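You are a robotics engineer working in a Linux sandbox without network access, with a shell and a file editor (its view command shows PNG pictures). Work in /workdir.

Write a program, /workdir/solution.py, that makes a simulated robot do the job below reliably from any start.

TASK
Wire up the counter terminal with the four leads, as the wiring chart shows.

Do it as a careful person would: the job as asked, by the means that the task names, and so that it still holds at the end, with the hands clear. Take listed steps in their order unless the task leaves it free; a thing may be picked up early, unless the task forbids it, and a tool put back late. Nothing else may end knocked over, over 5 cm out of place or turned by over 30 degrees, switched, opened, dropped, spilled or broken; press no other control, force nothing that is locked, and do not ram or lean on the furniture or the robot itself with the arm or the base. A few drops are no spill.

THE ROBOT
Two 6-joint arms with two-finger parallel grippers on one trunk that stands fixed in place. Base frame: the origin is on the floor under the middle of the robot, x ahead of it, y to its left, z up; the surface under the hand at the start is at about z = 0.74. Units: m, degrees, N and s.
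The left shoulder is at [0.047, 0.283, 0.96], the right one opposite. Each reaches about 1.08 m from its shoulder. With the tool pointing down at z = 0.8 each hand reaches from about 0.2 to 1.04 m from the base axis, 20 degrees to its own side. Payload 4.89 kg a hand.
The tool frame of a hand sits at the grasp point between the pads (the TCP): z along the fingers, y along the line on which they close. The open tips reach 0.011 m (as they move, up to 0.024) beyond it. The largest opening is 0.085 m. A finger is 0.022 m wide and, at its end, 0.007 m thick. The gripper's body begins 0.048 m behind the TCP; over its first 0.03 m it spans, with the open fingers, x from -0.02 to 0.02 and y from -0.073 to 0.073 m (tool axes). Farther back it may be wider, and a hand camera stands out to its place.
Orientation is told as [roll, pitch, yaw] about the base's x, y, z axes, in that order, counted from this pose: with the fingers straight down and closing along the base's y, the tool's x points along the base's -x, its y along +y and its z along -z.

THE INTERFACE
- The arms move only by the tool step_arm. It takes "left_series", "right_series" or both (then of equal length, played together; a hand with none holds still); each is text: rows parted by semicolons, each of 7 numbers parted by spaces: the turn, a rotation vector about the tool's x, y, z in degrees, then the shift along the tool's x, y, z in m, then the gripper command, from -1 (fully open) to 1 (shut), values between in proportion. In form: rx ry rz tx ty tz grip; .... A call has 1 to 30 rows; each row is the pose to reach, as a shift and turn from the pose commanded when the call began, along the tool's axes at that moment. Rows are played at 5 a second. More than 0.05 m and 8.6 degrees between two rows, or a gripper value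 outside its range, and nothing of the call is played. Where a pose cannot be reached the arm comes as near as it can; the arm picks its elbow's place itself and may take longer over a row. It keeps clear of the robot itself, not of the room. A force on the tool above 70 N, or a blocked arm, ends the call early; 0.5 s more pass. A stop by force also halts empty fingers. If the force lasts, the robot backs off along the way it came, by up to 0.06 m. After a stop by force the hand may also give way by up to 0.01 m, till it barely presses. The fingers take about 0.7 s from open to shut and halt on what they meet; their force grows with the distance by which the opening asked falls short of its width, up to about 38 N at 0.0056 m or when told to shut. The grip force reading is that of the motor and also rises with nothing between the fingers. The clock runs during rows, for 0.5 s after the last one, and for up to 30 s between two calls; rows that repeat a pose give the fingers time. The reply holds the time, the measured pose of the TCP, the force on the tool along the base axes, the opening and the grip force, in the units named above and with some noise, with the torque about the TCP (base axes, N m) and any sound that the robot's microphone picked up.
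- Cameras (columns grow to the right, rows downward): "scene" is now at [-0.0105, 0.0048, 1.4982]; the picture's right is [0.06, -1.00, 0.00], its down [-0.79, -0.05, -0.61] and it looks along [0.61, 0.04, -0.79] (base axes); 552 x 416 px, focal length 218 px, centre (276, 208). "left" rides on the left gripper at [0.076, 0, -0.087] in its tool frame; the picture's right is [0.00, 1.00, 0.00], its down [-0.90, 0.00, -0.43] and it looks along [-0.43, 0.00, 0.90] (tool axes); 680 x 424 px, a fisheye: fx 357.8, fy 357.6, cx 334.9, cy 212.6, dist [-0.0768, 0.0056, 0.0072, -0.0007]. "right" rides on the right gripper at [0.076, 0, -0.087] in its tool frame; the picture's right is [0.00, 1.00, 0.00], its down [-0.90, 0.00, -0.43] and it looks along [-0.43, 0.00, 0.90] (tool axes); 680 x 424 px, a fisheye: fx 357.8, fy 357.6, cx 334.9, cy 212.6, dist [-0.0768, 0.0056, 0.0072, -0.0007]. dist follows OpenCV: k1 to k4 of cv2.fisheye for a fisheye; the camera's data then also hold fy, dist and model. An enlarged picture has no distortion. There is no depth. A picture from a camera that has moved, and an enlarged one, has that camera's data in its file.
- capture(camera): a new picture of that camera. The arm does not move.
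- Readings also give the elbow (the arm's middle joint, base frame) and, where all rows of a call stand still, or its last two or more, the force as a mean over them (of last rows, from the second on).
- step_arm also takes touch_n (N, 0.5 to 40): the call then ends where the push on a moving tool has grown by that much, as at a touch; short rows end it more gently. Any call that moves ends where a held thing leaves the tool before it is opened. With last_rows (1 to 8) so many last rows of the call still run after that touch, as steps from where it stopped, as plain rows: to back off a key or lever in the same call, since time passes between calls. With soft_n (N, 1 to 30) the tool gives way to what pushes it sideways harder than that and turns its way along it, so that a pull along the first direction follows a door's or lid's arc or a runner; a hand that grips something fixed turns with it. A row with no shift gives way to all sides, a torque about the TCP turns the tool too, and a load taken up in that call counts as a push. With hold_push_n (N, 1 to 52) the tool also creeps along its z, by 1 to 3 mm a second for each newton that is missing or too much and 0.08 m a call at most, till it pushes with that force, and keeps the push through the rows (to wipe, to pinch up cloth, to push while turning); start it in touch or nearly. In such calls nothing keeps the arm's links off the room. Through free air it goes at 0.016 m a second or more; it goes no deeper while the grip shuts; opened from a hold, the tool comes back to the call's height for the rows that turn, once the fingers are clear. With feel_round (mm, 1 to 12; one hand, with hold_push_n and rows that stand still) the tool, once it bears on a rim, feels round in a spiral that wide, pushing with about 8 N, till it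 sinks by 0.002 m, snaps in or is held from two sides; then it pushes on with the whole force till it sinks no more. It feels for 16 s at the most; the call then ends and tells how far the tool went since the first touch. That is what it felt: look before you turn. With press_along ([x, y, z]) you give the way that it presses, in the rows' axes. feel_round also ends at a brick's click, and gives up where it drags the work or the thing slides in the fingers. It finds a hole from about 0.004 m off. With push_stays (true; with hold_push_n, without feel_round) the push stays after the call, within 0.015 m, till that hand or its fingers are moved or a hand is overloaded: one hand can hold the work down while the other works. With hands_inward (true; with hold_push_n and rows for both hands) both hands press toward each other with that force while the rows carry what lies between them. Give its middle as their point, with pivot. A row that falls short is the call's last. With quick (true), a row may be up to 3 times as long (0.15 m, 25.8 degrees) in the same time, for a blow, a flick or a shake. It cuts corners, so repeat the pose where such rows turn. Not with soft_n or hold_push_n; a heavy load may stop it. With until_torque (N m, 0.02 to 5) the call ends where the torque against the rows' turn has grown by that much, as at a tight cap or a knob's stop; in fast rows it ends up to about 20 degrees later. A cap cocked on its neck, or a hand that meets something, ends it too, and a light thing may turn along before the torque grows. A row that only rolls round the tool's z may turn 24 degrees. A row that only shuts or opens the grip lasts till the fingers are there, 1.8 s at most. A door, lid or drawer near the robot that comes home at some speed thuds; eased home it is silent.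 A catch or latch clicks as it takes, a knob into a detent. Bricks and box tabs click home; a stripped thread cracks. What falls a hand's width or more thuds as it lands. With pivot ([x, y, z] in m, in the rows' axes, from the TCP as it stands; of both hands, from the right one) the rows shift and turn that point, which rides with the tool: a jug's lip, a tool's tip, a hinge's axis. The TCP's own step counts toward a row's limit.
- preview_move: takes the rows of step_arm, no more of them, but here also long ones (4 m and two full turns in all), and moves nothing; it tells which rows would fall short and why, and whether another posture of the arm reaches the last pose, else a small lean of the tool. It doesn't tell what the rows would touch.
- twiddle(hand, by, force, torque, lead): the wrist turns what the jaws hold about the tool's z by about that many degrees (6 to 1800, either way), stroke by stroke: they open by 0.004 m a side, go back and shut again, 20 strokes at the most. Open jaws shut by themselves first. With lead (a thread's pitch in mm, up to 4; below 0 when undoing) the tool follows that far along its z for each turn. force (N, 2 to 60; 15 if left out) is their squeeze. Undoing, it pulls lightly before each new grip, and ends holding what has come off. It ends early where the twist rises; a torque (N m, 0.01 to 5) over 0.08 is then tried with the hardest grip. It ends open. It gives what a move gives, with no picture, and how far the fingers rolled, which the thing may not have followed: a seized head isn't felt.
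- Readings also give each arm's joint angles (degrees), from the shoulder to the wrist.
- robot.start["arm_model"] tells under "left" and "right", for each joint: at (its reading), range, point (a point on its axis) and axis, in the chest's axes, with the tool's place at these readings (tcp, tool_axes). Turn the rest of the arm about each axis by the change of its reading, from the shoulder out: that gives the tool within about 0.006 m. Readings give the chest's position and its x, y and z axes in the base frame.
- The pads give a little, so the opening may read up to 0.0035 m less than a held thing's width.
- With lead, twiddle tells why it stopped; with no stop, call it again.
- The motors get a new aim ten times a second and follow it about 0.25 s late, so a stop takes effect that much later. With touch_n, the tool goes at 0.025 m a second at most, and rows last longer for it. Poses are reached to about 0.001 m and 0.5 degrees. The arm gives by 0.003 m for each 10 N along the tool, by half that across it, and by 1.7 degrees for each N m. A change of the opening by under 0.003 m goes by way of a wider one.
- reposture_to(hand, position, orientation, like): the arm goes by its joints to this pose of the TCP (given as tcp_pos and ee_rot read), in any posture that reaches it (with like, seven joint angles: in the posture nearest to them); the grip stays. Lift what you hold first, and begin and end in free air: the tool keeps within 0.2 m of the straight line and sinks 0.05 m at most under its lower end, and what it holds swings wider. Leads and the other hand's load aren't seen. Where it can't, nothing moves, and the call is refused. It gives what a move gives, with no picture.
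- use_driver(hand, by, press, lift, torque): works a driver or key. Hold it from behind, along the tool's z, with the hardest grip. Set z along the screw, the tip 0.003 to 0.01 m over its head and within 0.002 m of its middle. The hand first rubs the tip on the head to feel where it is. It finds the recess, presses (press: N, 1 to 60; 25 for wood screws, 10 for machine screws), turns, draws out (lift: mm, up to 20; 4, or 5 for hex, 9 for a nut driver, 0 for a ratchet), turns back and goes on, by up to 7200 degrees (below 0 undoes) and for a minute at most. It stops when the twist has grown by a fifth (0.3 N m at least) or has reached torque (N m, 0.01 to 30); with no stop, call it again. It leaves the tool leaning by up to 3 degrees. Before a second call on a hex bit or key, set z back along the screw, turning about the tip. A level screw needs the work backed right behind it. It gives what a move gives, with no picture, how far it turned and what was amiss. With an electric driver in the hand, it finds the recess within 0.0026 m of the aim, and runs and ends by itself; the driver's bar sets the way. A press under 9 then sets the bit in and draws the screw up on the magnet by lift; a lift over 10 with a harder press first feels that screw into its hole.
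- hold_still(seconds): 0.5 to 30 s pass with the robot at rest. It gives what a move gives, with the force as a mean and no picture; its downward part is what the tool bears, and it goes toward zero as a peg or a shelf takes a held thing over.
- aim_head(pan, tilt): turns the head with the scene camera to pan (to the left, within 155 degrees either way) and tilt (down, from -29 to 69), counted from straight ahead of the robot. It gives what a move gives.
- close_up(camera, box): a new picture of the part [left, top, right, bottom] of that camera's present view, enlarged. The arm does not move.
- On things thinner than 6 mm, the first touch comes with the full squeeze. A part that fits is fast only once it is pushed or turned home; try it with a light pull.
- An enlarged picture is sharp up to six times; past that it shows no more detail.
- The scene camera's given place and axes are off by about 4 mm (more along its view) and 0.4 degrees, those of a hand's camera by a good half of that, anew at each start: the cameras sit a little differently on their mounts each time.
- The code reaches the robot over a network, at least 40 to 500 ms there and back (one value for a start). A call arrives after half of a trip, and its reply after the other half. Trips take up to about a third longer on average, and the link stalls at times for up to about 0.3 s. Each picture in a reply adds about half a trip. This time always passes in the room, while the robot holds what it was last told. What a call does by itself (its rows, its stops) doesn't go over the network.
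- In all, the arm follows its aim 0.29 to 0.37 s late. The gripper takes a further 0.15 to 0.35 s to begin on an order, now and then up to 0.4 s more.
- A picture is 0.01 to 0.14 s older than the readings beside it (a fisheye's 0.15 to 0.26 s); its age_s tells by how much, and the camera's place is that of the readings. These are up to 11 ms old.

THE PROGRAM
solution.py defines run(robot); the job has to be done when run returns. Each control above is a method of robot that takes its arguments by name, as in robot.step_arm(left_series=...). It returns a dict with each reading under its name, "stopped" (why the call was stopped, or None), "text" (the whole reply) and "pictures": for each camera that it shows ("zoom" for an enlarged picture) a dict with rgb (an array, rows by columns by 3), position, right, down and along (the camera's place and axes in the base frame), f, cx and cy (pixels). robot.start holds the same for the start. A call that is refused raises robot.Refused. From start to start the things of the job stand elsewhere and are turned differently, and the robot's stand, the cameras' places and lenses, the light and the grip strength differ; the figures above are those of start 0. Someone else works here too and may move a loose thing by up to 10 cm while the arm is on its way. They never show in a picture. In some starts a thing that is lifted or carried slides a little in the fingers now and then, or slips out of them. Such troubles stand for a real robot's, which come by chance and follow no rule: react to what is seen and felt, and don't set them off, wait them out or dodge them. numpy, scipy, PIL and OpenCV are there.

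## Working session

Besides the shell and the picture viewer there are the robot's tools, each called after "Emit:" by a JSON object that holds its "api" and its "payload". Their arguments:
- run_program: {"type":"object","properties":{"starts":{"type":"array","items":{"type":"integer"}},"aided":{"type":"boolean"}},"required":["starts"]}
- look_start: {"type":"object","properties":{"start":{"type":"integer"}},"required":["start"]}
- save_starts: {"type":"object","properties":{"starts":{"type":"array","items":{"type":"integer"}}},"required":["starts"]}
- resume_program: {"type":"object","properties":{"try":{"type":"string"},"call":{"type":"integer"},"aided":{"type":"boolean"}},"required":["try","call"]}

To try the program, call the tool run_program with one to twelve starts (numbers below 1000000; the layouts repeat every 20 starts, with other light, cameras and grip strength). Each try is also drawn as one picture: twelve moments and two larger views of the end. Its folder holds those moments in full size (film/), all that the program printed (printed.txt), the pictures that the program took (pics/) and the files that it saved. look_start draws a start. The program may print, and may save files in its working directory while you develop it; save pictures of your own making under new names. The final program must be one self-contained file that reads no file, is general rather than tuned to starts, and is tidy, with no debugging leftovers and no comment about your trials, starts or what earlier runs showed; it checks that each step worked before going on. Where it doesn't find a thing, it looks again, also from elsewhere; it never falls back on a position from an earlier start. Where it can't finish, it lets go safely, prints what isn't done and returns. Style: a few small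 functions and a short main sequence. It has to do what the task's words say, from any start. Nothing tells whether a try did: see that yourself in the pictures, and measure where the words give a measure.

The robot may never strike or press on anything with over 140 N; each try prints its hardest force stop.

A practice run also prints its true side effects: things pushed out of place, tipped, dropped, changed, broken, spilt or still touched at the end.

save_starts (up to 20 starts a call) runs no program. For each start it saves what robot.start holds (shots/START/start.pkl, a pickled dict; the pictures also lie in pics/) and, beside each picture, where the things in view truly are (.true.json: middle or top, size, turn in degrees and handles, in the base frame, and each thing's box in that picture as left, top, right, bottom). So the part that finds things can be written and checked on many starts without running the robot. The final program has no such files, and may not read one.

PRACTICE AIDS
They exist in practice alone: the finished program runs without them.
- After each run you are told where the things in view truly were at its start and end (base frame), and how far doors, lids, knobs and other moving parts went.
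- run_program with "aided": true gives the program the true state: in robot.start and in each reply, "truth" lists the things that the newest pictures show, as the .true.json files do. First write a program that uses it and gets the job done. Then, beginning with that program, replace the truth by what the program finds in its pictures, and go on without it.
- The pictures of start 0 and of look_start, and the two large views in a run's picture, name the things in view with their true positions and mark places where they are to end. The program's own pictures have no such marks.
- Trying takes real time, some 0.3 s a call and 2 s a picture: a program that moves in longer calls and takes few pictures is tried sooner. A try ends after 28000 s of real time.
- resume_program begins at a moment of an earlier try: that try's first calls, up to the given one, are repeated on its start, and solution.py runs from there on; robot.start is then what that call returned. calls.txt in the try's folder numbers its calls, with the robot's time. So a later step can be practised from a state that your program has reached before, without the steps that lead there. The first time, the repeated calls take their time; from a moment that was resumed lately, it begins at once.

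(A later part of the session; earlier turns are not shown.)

Emit:
{"api": "run_program", "payload": {"starts": [0,2,6,9,10,11,15,16,17], "aided": true}}

```text
start 0: the program ran to its end; ended at 842 s after 404 calls; force stops 0; side effects: none; picture: runs/013_start0/film.png
truly, at the start (base frame, m): black power lead middle [0.386, 0.222, 0.742]; black power plug middle [0.431, 0.086, 0.746], turned -152.0 degrees; black power plug middle [0.473, 0.109, 0.746], turned -152.0 degrees; blue network lead middle [0.705, 0.254, 0.742]; blue network plug middle [0.668, 0.136, 0.747], turned 154.0 degrees; blue network plug middle [0.711, 0.115, 0.747], turned 154.0 degrees; red video lead middle [0.697, -0.333, 0.742]; red video plug middle [0.665, -0.206, 0.746], turned 7.0 degrees; red video plug middle [0.712, -0.2, 0.746], turned 7.0 degrees; white printer lead middle [0.453, -0.168, 0.742]; white printer plug middle [0.445, -0.021, 0.746], turned -6.0 degrees; white printer plug middle [0.493, -0.026, 0.746], turned -6.0 degrees
truly, at the end (base frame, m): black power lead middle [0.586, 0.208, 0.76]; black power plug middle [0.713, 0.088, 0.781], turned -90.0 degrees; black power plug middle [0.713, 0.327, 0.781], turned -90.0 degrees; blue network lead middle [0.705, 0.254, 0.742]; blue network plug middle [0.668, 0.136, 0.747], turned 154.0 degrees; blue network plug middle [0.711, 0.115, 0.747], turned 154.0 degrees; red video lead middle [0.593, -0.097, 0.761]; red video plug middle [0.713, 0.0, 0.781], turned -90.0 degrees; red video plug middle [0.713, -0.2, 0.781], turned -91.0 degrees; white printer lead middle [0.582, -0.212, 0.76]; white printer plug middle [0.713, -0.088, 0.781], turned -90.0 degrees; white printer plug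 middle [0.714, -0.335, 0.78], turned -90.0 degrees

start 2: the program ran to its end; ended at 734 s after 372 calls; force stops 0; side effects: none; picture: runs/013_start2/film.png
truly, at the start (base frame, m): black power lead middle [0.572, 0.185, 0.743]; black power plug middle [0.523, 0.051, 0.746], turned 170.0 degrees; black power plug middle [0.57, 0.042, 0.746], turned 175.0 degrees; blue network lead middle [0.598, 0.276, 0.743]; blue network plug middle [0.66, 0.156, 0.747], turned -143.0 degrees; blue network plug middle [0.697, 0.186, 0.747], turned -143.0 degrees; red video lead middle [0.544, -0.183, 0.742]; red video plug middle [0.558, -0.051, 0.746], turned -17.0 degrees; red video plug middle [0.604, -0.065, 0.746], turned -17.0 degrees; white printer lead middle [0.462, -0.177, 0.742]; white printer plug middle [0.424, -0.034, 0.746], turned 6.0 degrees; white printer plug middle [0.472, -0.03, 0.746], turned 6.0 degrees
truly, at the end (base frame, m): black power lead middle [0.605, 0.204, 0.775]; black power plug middle [0.714, 0.088, 0.781], turned -90.0 degrees; black power plug middle [0.714, 0.327, 0.781], turned -90.0 degrees; blue network lead middle [0.594, 0.154, 0.76]; blue network plug middle [0.715, 0.044, 0.781], turned -91.0 degrees; blue network plug middle [0.715, 0.235, 0.78], turned -90.0 degrees; red video lead middle [0.593, -0.099, 0.76]; red video plug middle [0.713, 0.0, 0.781], turned -90.0 degrees; red video plug middle [0.713, -0.2, 0.781], turned -91.0 degrees; white printer lead middle [0.582, -0.212, 0.758]; white printer plug middle [0.713, -0.088, 0.778], turned -90.0 degrees; white printer plug middle [0.713, -0.335, 0.781], turned -91.0 degrees

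start 6: the program ran to its end; ended at 784 s after 396 calls; force stops 0; side effects: none; picture: runs/013_start6/film.png
truly, at the start (base frame, m): black power lead middle [0.613, 0.178, 0.742]; black power plug middle [0.544, 0.053, 0.746], turned 161.0 degrees; black power plug middle [0.589, 0.037, 0.746], turned 161.0 degrees; blue network lead middle [0.701, 0.334, 0.742]; blue network plug middle [0.673, 0.203, 0.747], turned 178.0 degrees; blue network plug middle [0.721, 0.201, 0.747], turned 178.0 degrees; red video lead middle [0.678, -0.294, 0.742]; red video plug middle [0.638, -0.168, 0.746], turned 7.0 degrees; red video plug middle [0.686, -0.162, 0.746], turned 7.0 degrees; white printer lead middle [0.615, -0.155, 0.742]; white printer plug middle [0.67, -0.054, 0.746], turned 6.0 degrees; white printer plug middle [0.718, -0.049, 0.746], turned 6.0 degrees
truly, at the end (base frame, m): black power lead middle [0.636, 0.208, 0.761]; black power plug middle [0.763, 0.088, 0.781], turned -90.0 degrees; black power plug middle [0.763, 0.327, 0.781], turned -90.0 degrees; blue network lead middle [0.642, 0.14, 0.76]; blue network plug middle [0.765, 0.044, 0.781], turned -90.0 degrees; blue network plug middle [0.765, 0.235, 0.781], turned -90.0 degrees; red video lead middle [0.643, -0.1, 0.761]; red video plug middle [0.763, 0.0, 0.781], turned -90.0 degrees; red video plug middle [0.763, -0.2, 0.781], turned -91.0 degrees; white printer lead middle [0.642, -0.185, 0.758]; white printer plug middle [0.763, -0.088, 0.781], turned -90.0 degrees; white printer plug middle [0.763, -0.335, 0.779], turned -90.0 degrees

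start 9: the program ran to its end; ended at 824 s after 432 calls; force stops 0; side effects: none; picture: runs/013_start9/film.png
truly, at the start (base frame, m): black power lead middle [0.552, 0.222, 0.742]; black power plug middle [0.461, 0.112, 0.746], turned 150.0 degrees; black power plug middle [0.502, 0.088, 0.746], turned 150.0 degrees; blue network lead middle [0.693, 0.341, 0.742]; blue network plug middle [0.643, 0.221, 0.747], turned 158.0 degrees; blue network plug middle [0.688, 0.203, 0.747], turned 158.0 degrees; red video lead middle [0.699, -0.204, 0.742]; red video plug middle [0.657, -0.081, 0.746], turned 14.0 degrees; red video plug middle [0.704, -0.069, 0.746], turned 14.0 degrees; white printer lead middle [0.508, -0.173, 0.742]; white printer plug middle [0.458, -0.034, 0.746], turned 11.0 degrees; white printer plug middle [0.505, -0.025, 0.746], turned 11.0 degrees
truly, at the end (base frame, m): black power lead middle [0.586, 0.208, 0.761]; black power plug middle [0.713, 0.088, 0.781], turned -90.0 degrees; black power plug middle [0.713, 0.327, 0.781], turned -89.0 degrees; blue network lead middle [0.593, 0.132, 0.759]; blue network plug middle [0.715, 0.044, 0.78], turned -90.0 degrees; blue network plug middle [0.715, 0.235, 0.78], turned -90.0 degrees; red video lead middle [0.593, -0.096, 0.76]; red video plug middle [0.713, 0.0, 0.78], turned -89.0 degrees; red video plug middle [0.712, -0.2, 0.781], turned -90.0 degrees; white printer lead middle [0.582, -0.212, 0.757]; white printer plug middle [0.713, -0.088, 0.779], turned -90.0 degrees; white printer plug middle [0.713, -0.335, 0.78], turned -90.0 degrees

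start 10: the program ran to its end; ended at 728 s after 386 calls; force stops 0; side effects: none; picture: runs/013_start10/film.png
truly, at the start (base frame, m): black power lead middle [0.546, 0.076, 0.742]; black power plug middle [0.548, -0.067, 0.746], turned -169.0 degrees; black power plug middle [0.595, -0.058, 0.746], turned -169.0 degrees; blue network lead middle [0.804, 0.137, 0.742]; blue network plug middle [0.772, 0.015, 0.747], turned 162.0 degrees; blue network plug middle [0.817, 0.0, 0.747], turned 162.0 degrees; red video lead middle [0.644, -0.329, 0.745]; red video plug middle [0.696, -0.206, 0.746], turned -35.0 degrees; red video plug middle [0.735, -0.234, 0.746], turned -34.0 degrees; white printer lead middle [0.609, -0.32, 0.742]; white printer plug middle [0.534, -0.193, 0.746], turned 17.0 degrees; white printer plug middle [0.579, -0.174, 0.746], turned 21.0 degrees
truly, at the end (base frame, m): black power lead middle [0.687, 0.108, 0.76]; black power plug middle [0.814, -0.012, 0.781], turned -90.0 degrees; black power plug middle [0.813, 0.227, 0.781], turned -90.0 degrees; blue network lead middle [0.804, 0.137, 0.742]; blue network plug middle [0.772, 0.015, 0.747], turned 162.0 degrees; blue network plug middle [0.817, 0.0, 0.747], turned 162.0 degrees; red video lead middle [0.693, -0.2, 0.759]; red video plug middle [0.813, -0.1, 0.78], turned -90.0 degrees; red video plug middle [0.813, -0.3, 0.78], turned -90.0 degrees; white printer lead middle [0.682, -0.312, 0.755]; white printer plug middle [0.813, -0.188, 0.778], turned -90.0 degrees; white printer plug middle [0.813, -0.435, 0.779], turned -91.0 degrees

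start 11: the program ran to its end; ended at 941 s after 401 calls; force stops 0; side effects: none; picture: runs/013_start11/film.png
truly, at the start (base frame, m): black power lead middle [0.69, 0.156, 0.743]; black power plug middle [0.651, 0.024, 0.746], turned 162.0 degrees; black power plug middle [0.697, 0.01, 0.746], turned 162.0 degrees; blue network lead middle [0.712, 0.233, 0.742]; blue network plug middle [0.674, 0.104, 0.747], turned 174.0 degrees; blue network plug middle [0.722, 0.099, 0.747], turned 174.0 degrees; red video lead middle [0.713, -0.302, 0.742]; red video plug middle [0.753, -0.175, 0.746], turned -28.0 degrees; red video plug middle [0.795, -0.198, 0.746], turned -28.0 degrees; white printer lead middle [0.583, -0.273, 0.742]; white printer plug middle [0.56, -0.127, 0.746], turned 0.0 degrees; white printer plug middle [0.608, -0.127, 0.746], turned 0.0 degrees
truly, at the end (base frame, m): black power lead middle [0.687, 0.196, 0.761]; black power plug middle [0.813, 0.088, 0.781], turned -90.0 degrees; black power plug middle [0.813, 0.327, 0.781], turned -90.0 degrees; blue network lead middle [0.692, 0.139, 0.76]; blue network plug middle [0.815, 0.044, 0.781], turned -90.0 degrees; blue network plug middle [0.815, 0.235, 0.781], turned -90.0 degrees; red video lead middle [0.693, -0.1, 0.757]; red video plug middle [0.813, 0.0, 0.779], turned -90.0 degrees; red video plug middle [0.813, -0.2, 0.78], turned -91.0 degrees; white printer lead middle [0.682, -0.211, 0.755]; white printer plug middle [0.813, -0.088, 0.779], turned -90.0 degrees; white printer plug middle [0.813, -0.335, 0.779], turned -91.0 degrees

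start 15: the program ran to its end; ended at 777 s after 381 calls; force stops 0; side effects: none; picture: runs/013_start15/film.png
truly, at the start (base frame, m): black power lead middle [0.587, 0.261, 0.742]; black power plug middle [0.601, 0.119, 0.746], turned -165.0 degrees; black power plug middle [0.648, 0.132, 0.746], turned -165.0 degrees; blue network lead middle [0.741, 0.391, 0.742]; blue network plug middle [0.676, 0.273, 0.747], turned 162.0 degrees; blue network plug middle [0.722, 0.258, 0.747], turned 162.0 degrees; red video lead middle [0.722, -0.191, 0.742]; red video plug middle [0.761, -0.064, 0.746], turned -28.0 degrees; red video plug middle [0.803, -0.086, 0.746], turned -28.0 degrees; white printer lead middle [0.729, -0.054, 0.743]; white printer plug middle [0.711, 0.077, 0.746], turned 21.0 degrees; white printer plug middle [0.756, 0.095, 0.746], turned 21.0 degrees
truly, at the end (base frame, m): black power lead middle [0.686, 0.308, 0.761]; black power plug middle [0.813, 0.188, 0.781], turned -90.0 degrees; black power plug middle [0.813, 0.427, 0.781], turned -90.0 degrees; blue network lead middle [0.692, 0.24, 0.76]; blue network plug middle [0.815, 0.144, 0.781], turned -90.0 degrees; blue network plug middle [0.815, 0.335, 0.78], turned -90.0 degrees; red video lead middle [0.693, 0.0, 0.76]; red video plug middle [0.813, 0.1, 0.781], turned -90.0 degrees; red video plug middle [0.813, -0.1, 0.781], turned -91.0 degrees; white printer lead middle [0.685, -0.096, 0.758]; white printer plug middle [0.813, 0.012, 0.778], turned -90.0 degrees; white printer plug middle [0.813, -0.235, 0.781], turned -91.0 degrees; camera head middle [0.545, -0.735, 0.764], turned -90.0 degrees

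start 16: the program ran to its end; ended at 682 s after 347 calls; force stops 0; side effects: none; picture: runs/013_start16/film.png
truly, at the start (base frame, m): black power lead middle [0.469, 0.17, 0.742]; black power plug middle [0.5, 0.031, 0.746], turned -158.0 degrees; black power plug middle [0.545, 0.049, 0.746], turned -158.0 degrees; blue network lead middle [0.595, 0.256, 0.742]; blue network plug middle [0.543, 0.132, 0.747], turned 168.0 degrees; blue network plug middle [0.59, 0.122, 0.747], turned 168.0 degrees; red video lead middle [0.656, -0.249, 0.746]; red video plug middle [0.638, -0.119, 0.746], turned -3.0 degrees; red video plug middle [0.686, -0.122, 0.746], turned -3.0 degrees; white printer lead middle [0.671, -0.413, 0.742]; white printer plug middle [0.62, -0.274, 0.746], turned 11.0 degrees; white printer plug middle [0.668, -0.265, 0.746], turned 11.0 degrees
truly, at the end (base frame, m): black power lead middle [0.586, 0.207, 0.761]; black power plug middle [0.713, 0.088, 0.781], turned -90.0 degrees; black power plug middle [0.713, 0.327, 0.781], turned -89.0 degrees; blue network lead middle [0.591, 0.139, 0.76]; blue network plug middle [0.714, 0.044, 0.781], turned -91.0 degrees; blue network plug middle [0.715, 0.235, 0.781], turned -90.0 degrees; red video lead middle [0.592, -0.101, 0.762]; red video plug middle [0.713, 0.0, 0.781], turned -90.0 degrees; red video plug middle [0.713, -0.2, 0.781], turned -90.0 degrees; white printer lead middle [0.582, -0.21, 0.753]; white printer plug middle [0.712, -0.088, 0.778], turned -89.0 degrees; white printer plug middle [0.713, -0.335, 0.779], turned -91.0 degrees

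start 17: the program ran to its end; ended at 831 s after 377 calls; force stops 0; side effects: none; picture: runs/013_start17/film.png
truly, at the start (base frame, m): black power lead middle [0.533, 0.236, 0.744]; black power plug middle [0.43, 0.134, 0.746], turned 144.0 degrees; black power plug middle [0.471, 0.111, 0.746], turned 142.0 degrees; blue network lead middle [0.593, 0.275, 0.745]; blue network plug middle [0.641, 0.151, 0.747], turned -146.0 degrees; blue network plug middle [0.683, 0.173, 0.747], turned -149.0 degrees; red video lead middle [0.624, -0.134, 0.744]; red video plug middle [0.619, 0.002, 0.746], turned -17.0 degrees; red video plug middle [0.665, -0.012, 0.746], turned -17.0 degrees; white printer lead middle [0.589, -0.228, 0.742]; white printer plug middle [0.55, -0.086, 0.746], turned 6.0 degrees; white printer plug middle [0.597, -0.081, 0.746], turned 6.0 degrees; wiring chart middle [0.937, 0.043, 0.873], turned -86.0 degrees
truly, at the end (base frame, m): black power lead middle [0.631, 0.207, 0.783]; black power plug middle [0.713, 0.088, 0.781], turned 7.0 degrees; black power plug middle [0.713, 0.326, 0.781], turned -88.0 degrees; blue network lead middle [0.629, 0.182, 0.773]; blue network plug middle [0.715, 0.045, 0.78], turned -92.0 degrees; blue network plug middle [0.715, 0.235, 0.78], turned -90.0 degrees; red video lead middle [0.594, -0.109, 0.76]; red video plug middle [0.713, 0.0, 0.781], turned -89.0 degrees; red video plug middle [0.713, -0.2, 0.78], turned -90.0 degrees; white printer lead middle [0.582, -0.211, 0.757]; white printer plug middle [0.713, -0.088, 0.779], turned -90.0 degrees; white printer plug middle [0.713, -0.334, 0.78], turned -92.0 degrees
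```

```bash
cd /workdir && cat core.py
```

```text
"""Wire up the counter terminal with its four leads, as the wiring chart shows.

The hand cameras find the row of sockets and are calibrated on it. From then on all places are in
the row's frame: the origin lies on the table under the terminal's VIDEO socket, x points into the
devices, y to the left and z up. A pose is [x, y, z, pitch, roll, heading] in m and degrees; with
zero angles a plug lies flat and faces the devices, and a hand points down with its camera behind.
"""
from collections import namedtuple
from contextlib import suppress
from functools import cached_property
from itertools import product

import cv2
import numpy as np
from scipy import ndimage
from scipy.optimize import least_squares
from scipy.spatial import ConvexHull
from scipy.spatial.transform import Rotation

# The wiring chart: the left and the right socket of each lead.
CHART = {
    "blue": ("router LAN", "terminal NET"),
    "black": ("battery 12 V", "terminal DC IN"),
    "red": ("terminal VIDEO", "screen VIDEO"),
    "white": ("terminal PRINT", "printer USB"),
}
LEADS_OF_HAND = {"left": ("blue", "black"), "right": ("red", "white")}

# Each socket's place along the row, the plug that fits, and its device's shade against its plate.
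Socket = namedtuple("Socket", "y colour shade")
SOCKETS = {
    "battery 24 V": Socket(0.383, "black", 0.2),
    "battery 12 V": Socket(0.327, "black", 0.2),
    "router LAN": Socket(0.235, "blue", 1.15),
    "router WAN": Socket(0.175, "blue", 1.15),
    "terminal DC IN": Socket(0.088, "black", 0.5),
    "terminal NET": Socket(0.044, "blue", 0.5),
    "terminal VIDEO": Socket(0.0, "red", 0.5),
    "terminal SCAN": Socket(-0.044, "white", 0.5),
    "terminal PRINT": Socket(-0.088, "white", 0.5),
    "screen VIDEO": Socket(-0.2, "red", 0.2),
    "printer USB": Socket(-0.335, "white", 1.15),
}
SOCKET_Z = 0.04
PLATE = (0.023, 0.018)
TABLE_Z = 0.74

# A plug is a box with rounded edges, with a metal tip before it and a cable boot behind it.
Shape = namedtuple("Shape", "width height rounding tip tip_width tip_height")
SHAPES = {
    "black": Shape(0.013, 0.013, 0.0044, 0.010, 0.0055, 0.0055),
    "blue": Shape(0.015, 0.014, 0.0022, 0.013, 0.0117, 0.008),
    "red": Shape(0.020, 0.012, 0.0022, 0.009, 0.014, 0.0045),
    "white": Shape(0.017, 0.012, 0.0022, 0.009, 0.012, 0.0045),
}
BODY, BOOT, CABLE, CABLE_LENGTH = 0.03, 0.012, 0.004, 0.43

CAMERA = np.array([-0.076, 0.0, 0.087])  # in the hand's frame, as is all that follows
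CAMERA_PITCH = 25.5
FINGERTIP = 0.024
PAD = 0.022
OPEN = 0.085
LEAN = -20.0  # the pitch of a hand that plugs in, which keeps it clear of the devices
TRAVEL_Z = 0.15

# Where the two halves of a lead are laid out before the wiring: those of the lead that is wired
# first clear of the devices, those of the other one beyond the loop that the first will make.
NEAR_LANES, FAR_LANES = (-0.105, -0.16), (-0.315, -0.37)

Plug = namedtuple("Plug", "colour pose score")
Grasp = namedtuple("Grasp", "pose opening cost")


class Trouble(Exception):
    """A step did not work; the hand has to let go and look again."""


# ---------------------------------------------------------------- geometry

def pose(x=0.0, y=0.0, z=0.0, pitch=0.0, roll=0.0, heading=0.0):
    return np.array([x, y, z, pitch, roll, heading], float)


def matrix(poses):
    """4 x 4 matrix of a pose, or one for each of many."""
    poses = np.asarray(poses, float)
    result = np.tile(np.eye(4), poses.shape[:-1] + (1, 1))
    result[..., :3, :3] = Rotation.from_euler("yxz", poses[..., 3:], degrees=True).as_matrix()
    result[..., :3, 3] = poses[..., :3]
    return result


def pose_of(frame):
    return np.r_[frame[:3, 3], Rotation.from_matrix(frame[:3, :3]).as_euler("yxz", degrees=True)]


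def apply(frame, points):
    return np.asarray(points) @ frame[:3, :3].T + frame[:3, 3]


def placed(local, at, pitch=0.0, roll=0.0, heading=0.0):
    """The pose with these angles that brings its own point `local` to the place `at`."""
    result = pose(0, 0, 0, pitch, roll, heading)
    result[:3] = np.asarray(at) - apply(matrix(result), local)
    return result


def grid(xs, ys, zs):
    return np.stack(np.meshgrid(xs, ys, zs, indexing="ij"), -1).squeeze()


def wrap(angle):
    return (angle + 180) % 360 - 180


def bearing(vector):
    return np.degrees(np.arctan2(vector[1], vector[0]))


def unit(vectors):
    return vectors / np.linalg.norm(vectors, axis=-1, keepdims=True)


def direction(heading):
    return np.stack([np.cos(np.radians(heading)), np.sin(np.radians(heading))], -1)


def ramp(value, zero, one):
    return np.clip((value - zero) / (one - zero), 0, 1)


# ---------------------------------------------------------------- arms and cameras

def tones(rgb, blur):
    """Lightness, redness and blueness, on a scale on which the light only adds a constant."""
    mixing = np.float32([[1 / 3, 1 / 3, 1 / 3], [1, -1, 0], [-1, 0, 1]])
    return np.log(cv2.GaussianBlur(np.float32(rgb), (0, 0), blur) + 8) @ mixing.T


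class View:
    """An enlarged picture of a hand's camera."""

    def __init__(self, picture, hand, lens):
        self.rgb = np.ascontiguousarray(picture["rgb"])
        self.focal = picture["f"]
        self.centre = np.array([picture["cx"], picture["cy"]]) - 0.5
        self.hand, self.lens = hand, lens
        self.eye = (hand @ lens)[:3, 3]

    @cached_property
    def edges(self):
        """How clear an edge each pixel has, as a vector at twice the edge's angle."""
        down, right = np.gradient(tones(self.rgb, 1.2) * np.float32([1, 1, 1.5]), axis=(0, 1))
        vectors = np.stack([(right ** 2 - down ** 2).sum(2), 2 * (right * down).sum(2)], -1)
        return vectors / ((right ** 2 + down ** 2).sum(2, keepdims=True) + 0.012 ** 2)

    def project(self, points, mount=np.eye(4)):
        seen = apply(np.linalg.inv(self.hand @ mount @ self.lens), points)
        return self.centre + self.focal * seen[..., :2] / np.maximum(seen[..., 2:], 0.02)

    def sample(self, points, image=None):
        image = self.rgb if image is None else image
        return cv2.remap(image, self.project(points).astype(np.float32), None, cv2.INTER_LINEAR,
                         borderMode=cv2.BORDER_REPLICATE)

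    def shows(self, points):
        """Which points are in the picture and pass below the open fingers."""
        pixels = self.project(points)
        ray = apply(np.linalg.inv(self.hand), points) - CAMERA
        inside = np.all((pixels > 0) & (pixels < np.array(self.rgb.shape[1::-1]) - 1), -1)
        return inside & (ray[..., 0] < -0.62 * ray[..., 2])


class Arm:
    """One arm, moved by poses in the row's frame."""

    def __init__(self, robot, side):
        self.robot, self.side = robot, side
        self.sign = 1 if side == "left" else -1
        self.frame = np.eye(4)  # takes places from the base frame to the row's
        self.mount = np.eye(4)  # the camera's offset on its mount
        self.reply = robot.start
        self.opening = OPEN
        self.aim = pose_of(self.hand)
        self.heard = ""

    @property
    def hand(self):
        measured = np.eye(4)
        angles = self.reply[self.side + "_ee_rot"]
        measured[:3, :3] = Rotation.from_euler("xyz", angles, degrees=True).as_matrix()
        measured[:3, 3] = self.reply[self.side + "_tcp_pos"]
        return self.frame @ measured

    @property
    def width(self):
        return self.reply[self.side + "_width"]

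    def error(self, wanted):
        error = pose_of(self.hand) - wanted
        error[3:] = wrap(error[3:])
        return error

    def resync(self):
        self.aim = self.aim + self.error(self.aim)

    def series(self, poses):
        """The rows that lead through these poses, as an argument for step_arm."""
        flip = np.array([-1, 1, -1])
        rows = []
        for step in np.linalg.inv(matrix(self.aim)) @ matrix(poses):
            turn = Rotation.from_matrix(step[:3, :3]).as_rotvec(degrees=True)
            row = [*turn * flip, *step[:3, 3] * flip, 1 - 2 * self.opening / OPEN]
            rows.append(" ".join(f"{value:.5f}" for value in row))
        return {self.side + "_series": "; ".join(rows)}

    def play(self, poses, **options):
        """One call of step_arm. Returns why it was stopped, or None."""
        self.reply = self.robot.step_arm(**self.series(poses), **options)
        start, self.aim = self.aim, np.array(poses[-1])
        stopped = self.reply["stopped"]
        self.heard += self.reply["text"].partition("heard:")[2].partition("\n")[0]
        if stopped:
            self.aim = (start + self.aim) / 2
        if stopped or np.any(np.abs(self.error(self.aim)) > [0.004] * 3 + [1.5] * 3):
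            self.resync()
        return stopped

    def move(self, *waypoints, step=0.04, settle=0, **options):
        """Go straight from waypoint to waypoint. Returns whether a touch ended the move."""
        poses = [self.aim]
        for goal in waypoints:
            way = goal - poses[-1]
            rows = max(np.linalg.norm(way[:3]) / step, np.abs(way[3:]).sum() / 8, 1)
            poses += list(np.linspace(poses[-1], goal, int(np.ceil(rows)) + 1)[1:])
        poses = poses[1:] + poses[-1:] * settle
        for first in range(0, len(poses), 20):
            stopped = self.play(poses[first:first + 20], **options)
            if stopped and "as was asked" in stopped:
                return True
            if stopped:
                raise Trouble(stopped)
        return False

    def trim(self, goal):
        """Take out what the last move left of an error."""
        for _ in range(3):
            error = self.error(goal)
            if np.any(np.abs(error) > [0.008] * 3 + [3] * 3):
                raise Trouble(f"the {self.side} hand fell short of its goal")
            error[np.abs(error) < [0.0007] * 3 + [0.5] * 3] = 0
            if not error.any():
                break
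            self.play([self.aim - error] * 2)
            self.aim = np.array(goal)

    def travel(self, goal, opening=OPEN):
        """Go to the goal with an empty hand, over the top of the devices."""
        over = [np.r_[end[:2], max(end[2], TRAVEL_Z), end[3:]] for end in (self.aim, goal)]
        if self.aim[2] < TRAVEL_Z - 0.005:
            self.move(over[0], step=0.02)
        self.opening = opening
        self.move(over[1], goal, settle=3)

    def grip(self, opening):
        self.opening = opening
        self.play([self.aim] * 3)

    def reaches(self, *goals):
        way = [*np.linspace(self.aim, goals[0], 9)[1:], *goals[1:]]
        return "fall short" not in self.robot.preview_move(**self.series(way))["text"]

    def park(self):
        self.travel(pose_of(self.frame @ matrix(pose(0.42, 0.52 * self.sign, 1.1))))

    def look(self, point, spread):
        """An enlarged picture that reaches about `spread` degrees to each side of the point."""
        camera = self.robot.start["pictures"][self.side]
        size = np.array(camera["rgb"].shape[1::-1])
        axes = self.hand @ matrix(pose(*CAMERA, pitch=-CAMERA_PITCH))
        down, right, back = apply(np.linalg.inv(axes), point)
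        off_axis = np.array([right, down]) / max(np.hypot(right, down), 1e-9)
        angle = np.arctan2(np.hypot(right, down), -back)
        middle = [camera["cx"], camera["cy"]] + camera["f"] * angle * off_axis
        middle = np.clip(middle, 20, size - 20)
        half = np.minimum(camera["f"] * np.radians(spread), np.minimum(middle, size - middle))
        box = [int(value) for value in np.r_[middle - half, middle + half]]
        picture = self.robot.close_up(camera=self.side, box=box)["pictures"]["zoom"]
        given = np.eye(4)
        given[:3] = np.stack([picture[key] for key in ("right", "down", "along", "position")], 1)
        return View(picture, self.hand, self.mount @ np.linalg.inv(self.hand) @ self.frame @ given)

    def look_from(self, eye, point, spread, **angles):
        self.travel(placed(CAMERA, eye, **angles))
        return self.look(point, spread)


# ---------------------------------------------------------------- the row of sockets

def socket_match(view, row, socket, reach, pixel):
    """How much the row's front looks like this socket, up to `reach` (y, z) from its place."""
    def front(half_y, half_z):
        ys, zs = (np.arange(-round(half / pixel), round(half / pixel) + 1) * pixel
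                  for half in (half_y, half_z))
        return grid([0.0], ys, zs)

    _, y, z = np.abs(np.moveaxis(front(0.014, 0.011), -1, 0))
    shape = SHAPES[socket.colour]
    plate = np.maximum(y - PLATE[0] / 2, z - PLATE[1] / 2)
    hole = np.maximum(y - shape.tip_width / 2, z - shape.tip_height / 2)
    if socket.colour == "black":
        hole = np.hypot(y, z) - shape.tip_width / 2
    edge = (pixel / 2, -pixel / 2)
    template = (1 - socket.shade) * ramp(plate, *edge) - ramp(hole - 0.0005, *edge)
    points = front(0.014 + reach[0], 0.011 + reach[1]) + [0, socket.y, SOCKET_Z]
    grey = view.sample(apply(row, points)).mean(2)
    grey += 2 * (np.indices(grey.shape).sum(0) % 2)  # so that a blank patch matches nothing
    return cv2.matchTemplate(np.float32(grey), np.float32(template), cv2.TM_CCOEFF_NORMED)


def find_row(view):
    """The row's rough pose in the base frame, or None if the picture does not show it."""
    xs, ys = np.arange(0.56, 1.0, 0.002), np.arange(-300, 301) / 1000
    matches = []
    for socket in SOCKETS.values():
        match = [socket_match(view, matrix(pose(x, 0, TABLE_Z)), socket, (0.3, 0), 0.001)
                 for x in xs]
        match = ndimage.maximum_filter(np.squeeze(match) ** 3, 5)
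        matches.append(ndimage.gaussian_filter(match, 1))
    best, found = 2.5, None
    for heading in np.arange(-20, 20.1, 0.5):
        cos, sin = direction(heading)
        total = sum(ndimage.shift(match, (socket.y * sin / 0.002, socket.y * (1 - cos) / 0.001),
                                  order=0) for match, socket in zip(matches, SOCKETS.values()))
        if total.max() > best:
            i, j = np.unravel_index(total.argmax(), total.shape)
            best, found = total.max(), pose(xs[i], ys[j], TABLE_Z, heading=heading)
    return found


def sight_sockets(view, row):
    """(view, place in the row, pixel) of each socket that the picture shows clearly."""
    pixel, reach, sightings = 0.0002, 0.012, []
    for socket in SOCKETS.values():
        match = socket_match(view, matrix(row), socket, (reach, reach), pixel)
        i, j = np.unravel_index(match[1:-1, 1:-1].argmax(), np.subtract(match.shape, 2))
        if match[i + 1, j + 1] < max(0.85, match.max()):
            continue
        peak = [(low - high) / (2 * (low - 2 * top + high))
                for low, top, high in (match[i:i + 3, j + 1], match[i + 1, j:j + 3])]
        place = np.array([0, socket.y, SOCKET_Z])
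        seen = place + np.r_[0, (np.add([i, j], peak) + 1) * pixel - reach]
        sightings.append((view, place, view.project(apply(matrix(row), seen))))
    return sightings


def adjust(row, sightings):
< truncated lines 359-714 >
...name in CHART[colour] if name not in self.filled]

    def loose_plugs(self, view, plan, colour):
        """The plugs of this colour in the plan that are not in a socket."""
        def is_loose(plug):
            share = (view.eye[2] - SOCKET_Z) / (view.eye[2] - plug.pose[2])
            raised = view.eye + share * (plug.pose[:3] - view.eye)
            return all(np.linalg.norm(raised - seat(name)[:3] + [0.008, 0, 0]) > 0.022
                       for name in self.filled if SOCKETS[name].colour == colour)

        return list(filter(is_loose, plan.plugs(colour)))[:len(self.open_sockets(colour))]

    def search(self, colours):
        """Look over the table, from one place after another, until loose plugs are in view."""
        places = [(-0.14, 0.19), (-0.33, 0.19), (-0.14, -0.05), (-0.14, 0.4), (-0.33, -0.05),
                  (-0.33, 0.42)]
        first = min(self.failures[colour] for colour in colours) // 3 % len(places)
        for x, y in places[first:] + places[:first]:
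            middle = [x - 0.04, y * self.arm.sign, 0]
            view = self.arm.look_from([x, middle[1], 0.4], middle, 36, pitch=10)
            plan = Plan(view, middle, (0.3, 0.32), 0.006)
            plugs = [plug for colour in colours for plug in self.loose_plugs(view, plan, colour)]
            if plugs:
                return plugs, plan
        for colour in colours:
            self.failures[colour] += 3
        raise Trouble(f"no loose {' or '.join(colours)} plug was found")

    def descend(self, grasp, what):
        """Go down around the thing and close the fingers on it."""
        arm, above = self.arm, grasp.pose + pose(z=0.025)
        arm.opening = grasp.opening
        arm.move(above, step=0.01, settle=1)
        arm.trim(above)
        arm.move(grasp.pose, step=0.002, touch_n=3)
        if arm.error(grasp.pose)[2] > 0.004:
            raise Trouble(f"something lies beside the {what}")
        arm.grip(0.0)

    def let_go(self):
        """Open a little and draw the fingers out along their own length."""
        arm = self.arm
        if arm.opening == 0:
            arm.grip(max(arm.width + 0.008, 0.016))
        arm.move(arm.aim + pose(*0.04 * matrix(arm.aim)[:3, 2]), step=0.008)

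    def pinch(self, path, liked, plan, colour):
        """Take a cable near its point number `liked`. Returns the number of the point taken."""
        arm = self.arm
        grasp = first_in_reach(arm, cable_grasps(path, liked, plan, colour, self.filled))
        if grasp is None:
            raise Trouble(f"there is no room to take the {colour} lead")
        arm.travel(grasp.pose + pose(z=0.055), grasp.opening)
        self.descend(grasp, f"{colour} cable")
        if not 0.001 < arm.width < 1.5 * CABLE:
            raise Trouble(f"the fingers did not close on the {colour} cable alone")
        return np.linalg.norm(path - apply(arm.hand, [0, 0, -PAD])[:2], axis=1).argmin()

    def drag(self, shift, turn=0.0):
        """Draw the pinched cable over the table, a little too far as its ends lag, and let go."""
        arm, start, lift = self.arm, self.arm.aim, pose(z=0.012)
        goal = start + pose(*shift, heading=turn)
        goal[5] = np.clip(goal[5], -140, 140)
        arm.move(start + lift, step=0.006)
        arm.move(goal + lift + pose(*0.015 * unit(shift)), goal + lift, step=0.012)
        arm.move(goal + pose(z=0.004), step=0.004, touch_n=3)
        self.let_go()

    def next_to_lay_out(self, plugs, plan):
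        """The colour, path and lane of the half lead to move next, or None if all lie well."""
        leads = {colour: plan.halves([plug for plug in plugs if plug.colour == colour])
                 for colour in self.colours if any(plug.colour == colour for plug in plugs)}
        order = sorted(leads, key=lambda colour: -np.mean(leads[colour], (0, 1))[0])
        for colour, lanes, counted in list(zip(order, (NEAR_LANES, FAR_LANES), (12, 40)))[::-1]:
            inner, outer = leads[colour]
            if max(inner[:counted, 0].max(), outer[:counted, 0].max()) > lanes[0] + 0.05:
                if outer[:counted, 0].mean() > lanes[1] + 0.035:
                    return colour, outer, lanes[1]
                return colour, inner, lanes[0]
        return None

    def lay_out(self):
        """Draw the leads off the devices and apart, so that none gets caught under another."""
        for _ in range(10):
            try:
                plugs, plan = self.search(self.colours)
                move = self.next_to_lay_out(plugs, plan)
                if move is None:
                    return
                colour, path, lane = move
                way = np.maximum(path[:, 0] - lane, 0.001)
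                index = self.pinch(path, 0.9 * np.average(np.arange(len(path)), weights=way),
                                   plan, colour)
                heading = bearing(path[index - 2] - path[min(index + 2, len(path) - 1)])
                ends_at = (path[index, 1] + 0.005 * index * np.sign(heading)) * self.arm.sign
                sideways = (np.clip(ends_at, 0.07, 0.17) - ends_at) * self.arm.sign
                self.drag([lane - path[index, 0], sideways], 90 * np.sign(heading) - heading)
            except Trouble as trouble:
                self.recover(trouble)

    def draw_out(self, plug, plan):
        """Pull a plug that the fingers cannot get around into the open, by its cable."""
        shifts = grid(np.arange(-0.18, 0.1, 0.01), np.arange(-0.12, 0.121, 0.01), [0.0])
        shifts = shifts.reshape(-1, 3)[:, :2]
        shifts = shifts[np.linalg.norm(shifts, axis=1) > 0.035]
        spots = plug.pose[:2] + shifts
        merit = (np.minimum(plan.room(spots), 0.035) - 0.15 * np.linalg.norm(shifts, axis=1)
                 - np.maximum(np.abs(spots - [-0.26, 0]) - [0.14, 0.42], 0).sum(1))
        for name in self.filled.intersection(CHART[plug.colour]):
            merit -= np.maximum(np.linalg.norm(spots - seat(name)[:2], axis=1) - 0.33, 0)
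        self.pinch(plan.trace(plug, 0.25), 9, plan, plug.colour)
        self.drag(shifts[merit.argmax()])

    def choose(self, plugs):
        """The plug to work on next, and the socket that it reaches without twisting its lead."""
        def urgency(plug):
            return len(self.open_sockets(plug.colour)), -plug.pose[0]

        colour = min(plugs, key=urgency).colour
        ends, sockets = [plug for plug in plugs if plug.colour == colour], self.open_sockets(colour)
        name = max(sockets, key=lambda name: abs(SOCKETS[name].y))
        left = direction(bearing(sum(direction(plug.pose[5]) for plug in ends)) + 90)
        ends.sort(key=lambda plug: -plug.pose[:2] @ left)
        return ends[-sockets.index(name)], name

    def pick(self, plug, grasp):
        """Take the plug by its body and lift it. Returns it with its pose in the hand."""
        arm = self.arm
        self.descend(grasp, f"{plug.colour} plug")
        if not 0.009 < arm.width < SHAPES[plug.colour].width + 0.0028:
            raise Trouble(f"the fingers did not close on the {plug.colour} plug alone")
        held = pose_of(np.linalg.inv(arm.hand) @ matrix(plug.pose * [1, 1, 1, 1, 0, 1]))
        arm.move(arm.aim + pose(z=0.05), step=0.01)
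        return plug._replace(pose=held * [1, 0, 1, 1, 0, 0])

    def put_back(self, held, plug, roll=0.0):
        """Set the held plug down level where it was taken from; a roll tips it off its side."""
        arm = self.arm
        goal = lowered(np.r_[plug.pose[:2], 0.006], arm.width + 0.008, 0.002,
                       np.clip(-held.pose[3], -35, 10), roll, plug.pose[5])
        arm.move(np.r_[arm.aim[:2], goal[2] + 0.05, arm.aim[3:]], goal + pose(z=0.05),
                 goal + pose(z=0.025), step=0.02)
        arm.move(goal, step=0.003, touch_n=3)
        self.let_go()

    def tipping_roll(self, plug):
        """The roll that tips a plug off its side, to alternate sides; None if there is no room."""
        rolls = [roll for roll in (52, -52) if is_clear(
            lowered(plug.pose[:3], 0.025, 0.002, LEAN, roll, plug.pose[5]), 0.025, self.filled)]
        return rolls[self.failures[plug.colour] % len(rolls)] if rolls else None

    def measure_held(self, held):
        """See how the plug sits between the fingers now."""
        view = self.arm.look(apply(self.arm.hand, held.pose[:3]), 13)
        view.hand, view.eye = np.eye(4), view.lens[:3, 3]
        spread = pose(0.003, 0.0003, 0.003, pitch=6)
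        return max((fit_plug([view], held, spread * scale) for scale in (0.3, 1, 1.8)),
                   key=lambda fit: fit.score - 3 * np.linalg.norm((fit.pose - held.pose)[:3]))

    def can_insert(self, held, name):
        """Whether the plug is held by its sides, and so that the hand has room when it is home."""
        shape = SHAPES[held.colour]
        home = offer(held, name, -shape.tip)
        return (held.score > 0.35 and -0.003 < self.arm.width - shape.width < 0.0012
                and -42 < home[3] and is_clear(home, shape.width + 0.008, self.filled))

    def press(self, **options):
        """Push the held plug toward the devices."""
        forward = [float(value) for value in self.arm.hand[0, :3] * [-1, 1, -1]]
        self.arm.play([self.arm.aim] * 6, hold_push_n=20, press_along=forward, **options)

    def insert(self, held, name):
        """Feel the plug into the socket and push it home. Returns whether it snapped in."""
        arm, tip = self.arm, SHAPES[held.colour].tip
        ready, home = offer(held, name, 0.007), offer(held, name, -tip)
        arm.move(offer(held, name, 0.02), step=0.01)
        arm.heard = arm.heard.replace("snap", "")
        if not arm.move(ready, step=0.004, touch_n=4):
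            arm.trim(ready)
            arm.move(home, step=0.001, touch_n=3)
        if arm.error(home)[0] > -tip - 0.008:
            self.press(feel_round=5)
        if "snap" not in arm.heard:
            arm.move(arm.aim - pose(x=0.025), step=0.004)
        return "snap" in arm.heard

    def seated(self, name):
        """The right plug as it sits in this socket, seen from above, or None."""
        place = seat(name)
        view = self.arm.look_from([-0.09, place[1], 0.24], place[:3], 12, pitch=-10)
        plug = Plug(SOCKETS[name].colour, place, 0)
        plug = fit_plug([view], plug, pose(0.002, 0.001, 0.0005, 1, 0, 3))
        return plug if plug.score > 0.45 else None

    def confirm(self, name):
        """Note whether the socket has its plug, and push one that stands out home again."""
        plug = self.seated(name)
        self.filled.discard(name)
        if plug is None:
            return
        self.filled.add(name)
        if plug.pose[0] < seat(name)[0] - 0.0015:
            point = apply(matrix(plug.pose), [-0.002, 0, 0])
            hand = placed([0, 0, 0.004 - FINGERTIP], point, LEAN)
            grasp = Grasp(hand, SHAPES[plug.colour].width + 0.011, 0)
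            self.arm.travel(hand + pose(z=0.055), grasp.opening)
            self.descend(grasp, f"plug in {name}")
            self.arm.move(hand - pose(y=point[1] - SOCKETS[name].y))
            self.press()
            self.let_go()
            if self.seated(name) is None:
                self.filled.remove(name)

    def fit(self, plug, name, plan):
        """Plug it in, or else bring it into a better place for that."""
        arm = self.arm
        plug, near, view = inspect(arm, plug)
        grasp = None
        if self.failures[plug.colour] % 3 < 2:
            grasp = first_in_reach(arm, plug_grasps(plug, near, self.filled))
        if grasp:
            arm.travel(grasp.pose + pose(z=0.055), grasp.opening)
            plug = locate([view, arm.look(plug.pose[:3], 16)], plug)
            grasp = first_in_reach(arm, plug_grasps(plug, near, self.filled))
        roll = self.tipping_roll(plug) if is_on_side(plug) else 0
        if grasp is None or roll is None:
            return self.draw_out(plug, plan)
        held = self.pick(plug, grasp)
        for _ in range(0 if roll else 2):
            arm.move(offer(held, name, 0.035) + pose(z=0.016), step=0.02, settle=3)
            held = self.measure_held(held)
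            if self.can_insert(held, name) and self.insert(held, name):
                self.let_go()
                return self.confirm(name)
        plug.pose[5] = grasp.pose[5]
        return self.put_back(held, plug, roll)

    def recover(self, trouble):
        """Set down whatever the hand still holds and get clear of the table."""
        print(f"Trying again: {trouble}.")
        arm = self.arm
        if arm.opening == 0 and arm.width > 0.001 and arm.aim[2] > 0.04:
            with suppress(Trouble):
                arm.move(np.r_[min(arm.aim[0], -0.09), arm.aim[1:]], step=0.005, touch_n=15)
                arm.move(np.r_[arm.aim[:2], 0.028, arm.aim[3:]], step=0.004, touch_n=3)
        if arm.aim[2] < TRAVEL_Z:
            with suppress(Trouble):
                self.let_go()

    def wire(self):
        """Plug in all loose plugs of this side, changing leads where one keeps giving trouble."""
        for _ in range(24):
            wanted = [colour for colour in self.colours
                      if self.open_sockets(colour) and self.failures[colour] < 12]
            if not wanted:
                return
            fewest = min(self.failures[colour] // 6 for colour in wanted)
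            wanted = [colour for colour in wanted if self.failures[colour] // 6 == fewest]
            colour, name = wanted[0], None
            try:
                plugs, plan = self.search(wanted)
                plug, name = self.choose(plugs)
                colour = plug.colour
                self.fit(plug, name, plan)
            except Trouble as trouble:
                self.recover(trouble)
            self.failures[colour] = 0 if name in self.filled else self.failures[colour] + 1
            if "pop" in self.arm.heard or name is None:
                self.check()

    def check(self):
        """Look again at this side's sockets, as a later step may have pulled on a lead."""
        self.arm.heard = ""
        for name in sum((CHART[colour] for colour in self.colours), ()):
            try:
                self.confirm(name)
            except Trouble as trouble:
                self.recover(trouble)


def run(robot):
    arms = [Arm(robot, side) for side in LEADS_OF_HAND]
    wanted, filled = {name for pair in CHART.values() for name in pair}, set()
    fitters = [Fitter(arm, filled) for arm in arms]
    try:
        survey(arms)
        steps = (Fitter.lay_out, Fitter.wire, Fitter.check)
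        for _ in range(3):
            for step, fitter in product(steps, fitters):
                step(fitter)
                fitter.arm.park()
            if filled == wanted:
                break
            steps = (Fitter.wire, Fitter.check)
    except (Trouble, robot.Refused) as trouble:
        print(trouble)
    for name in sorted(wanted - filled):
        print(f"Not done: the {SOCKETS[name].colour} lead is not in {name}.")
```

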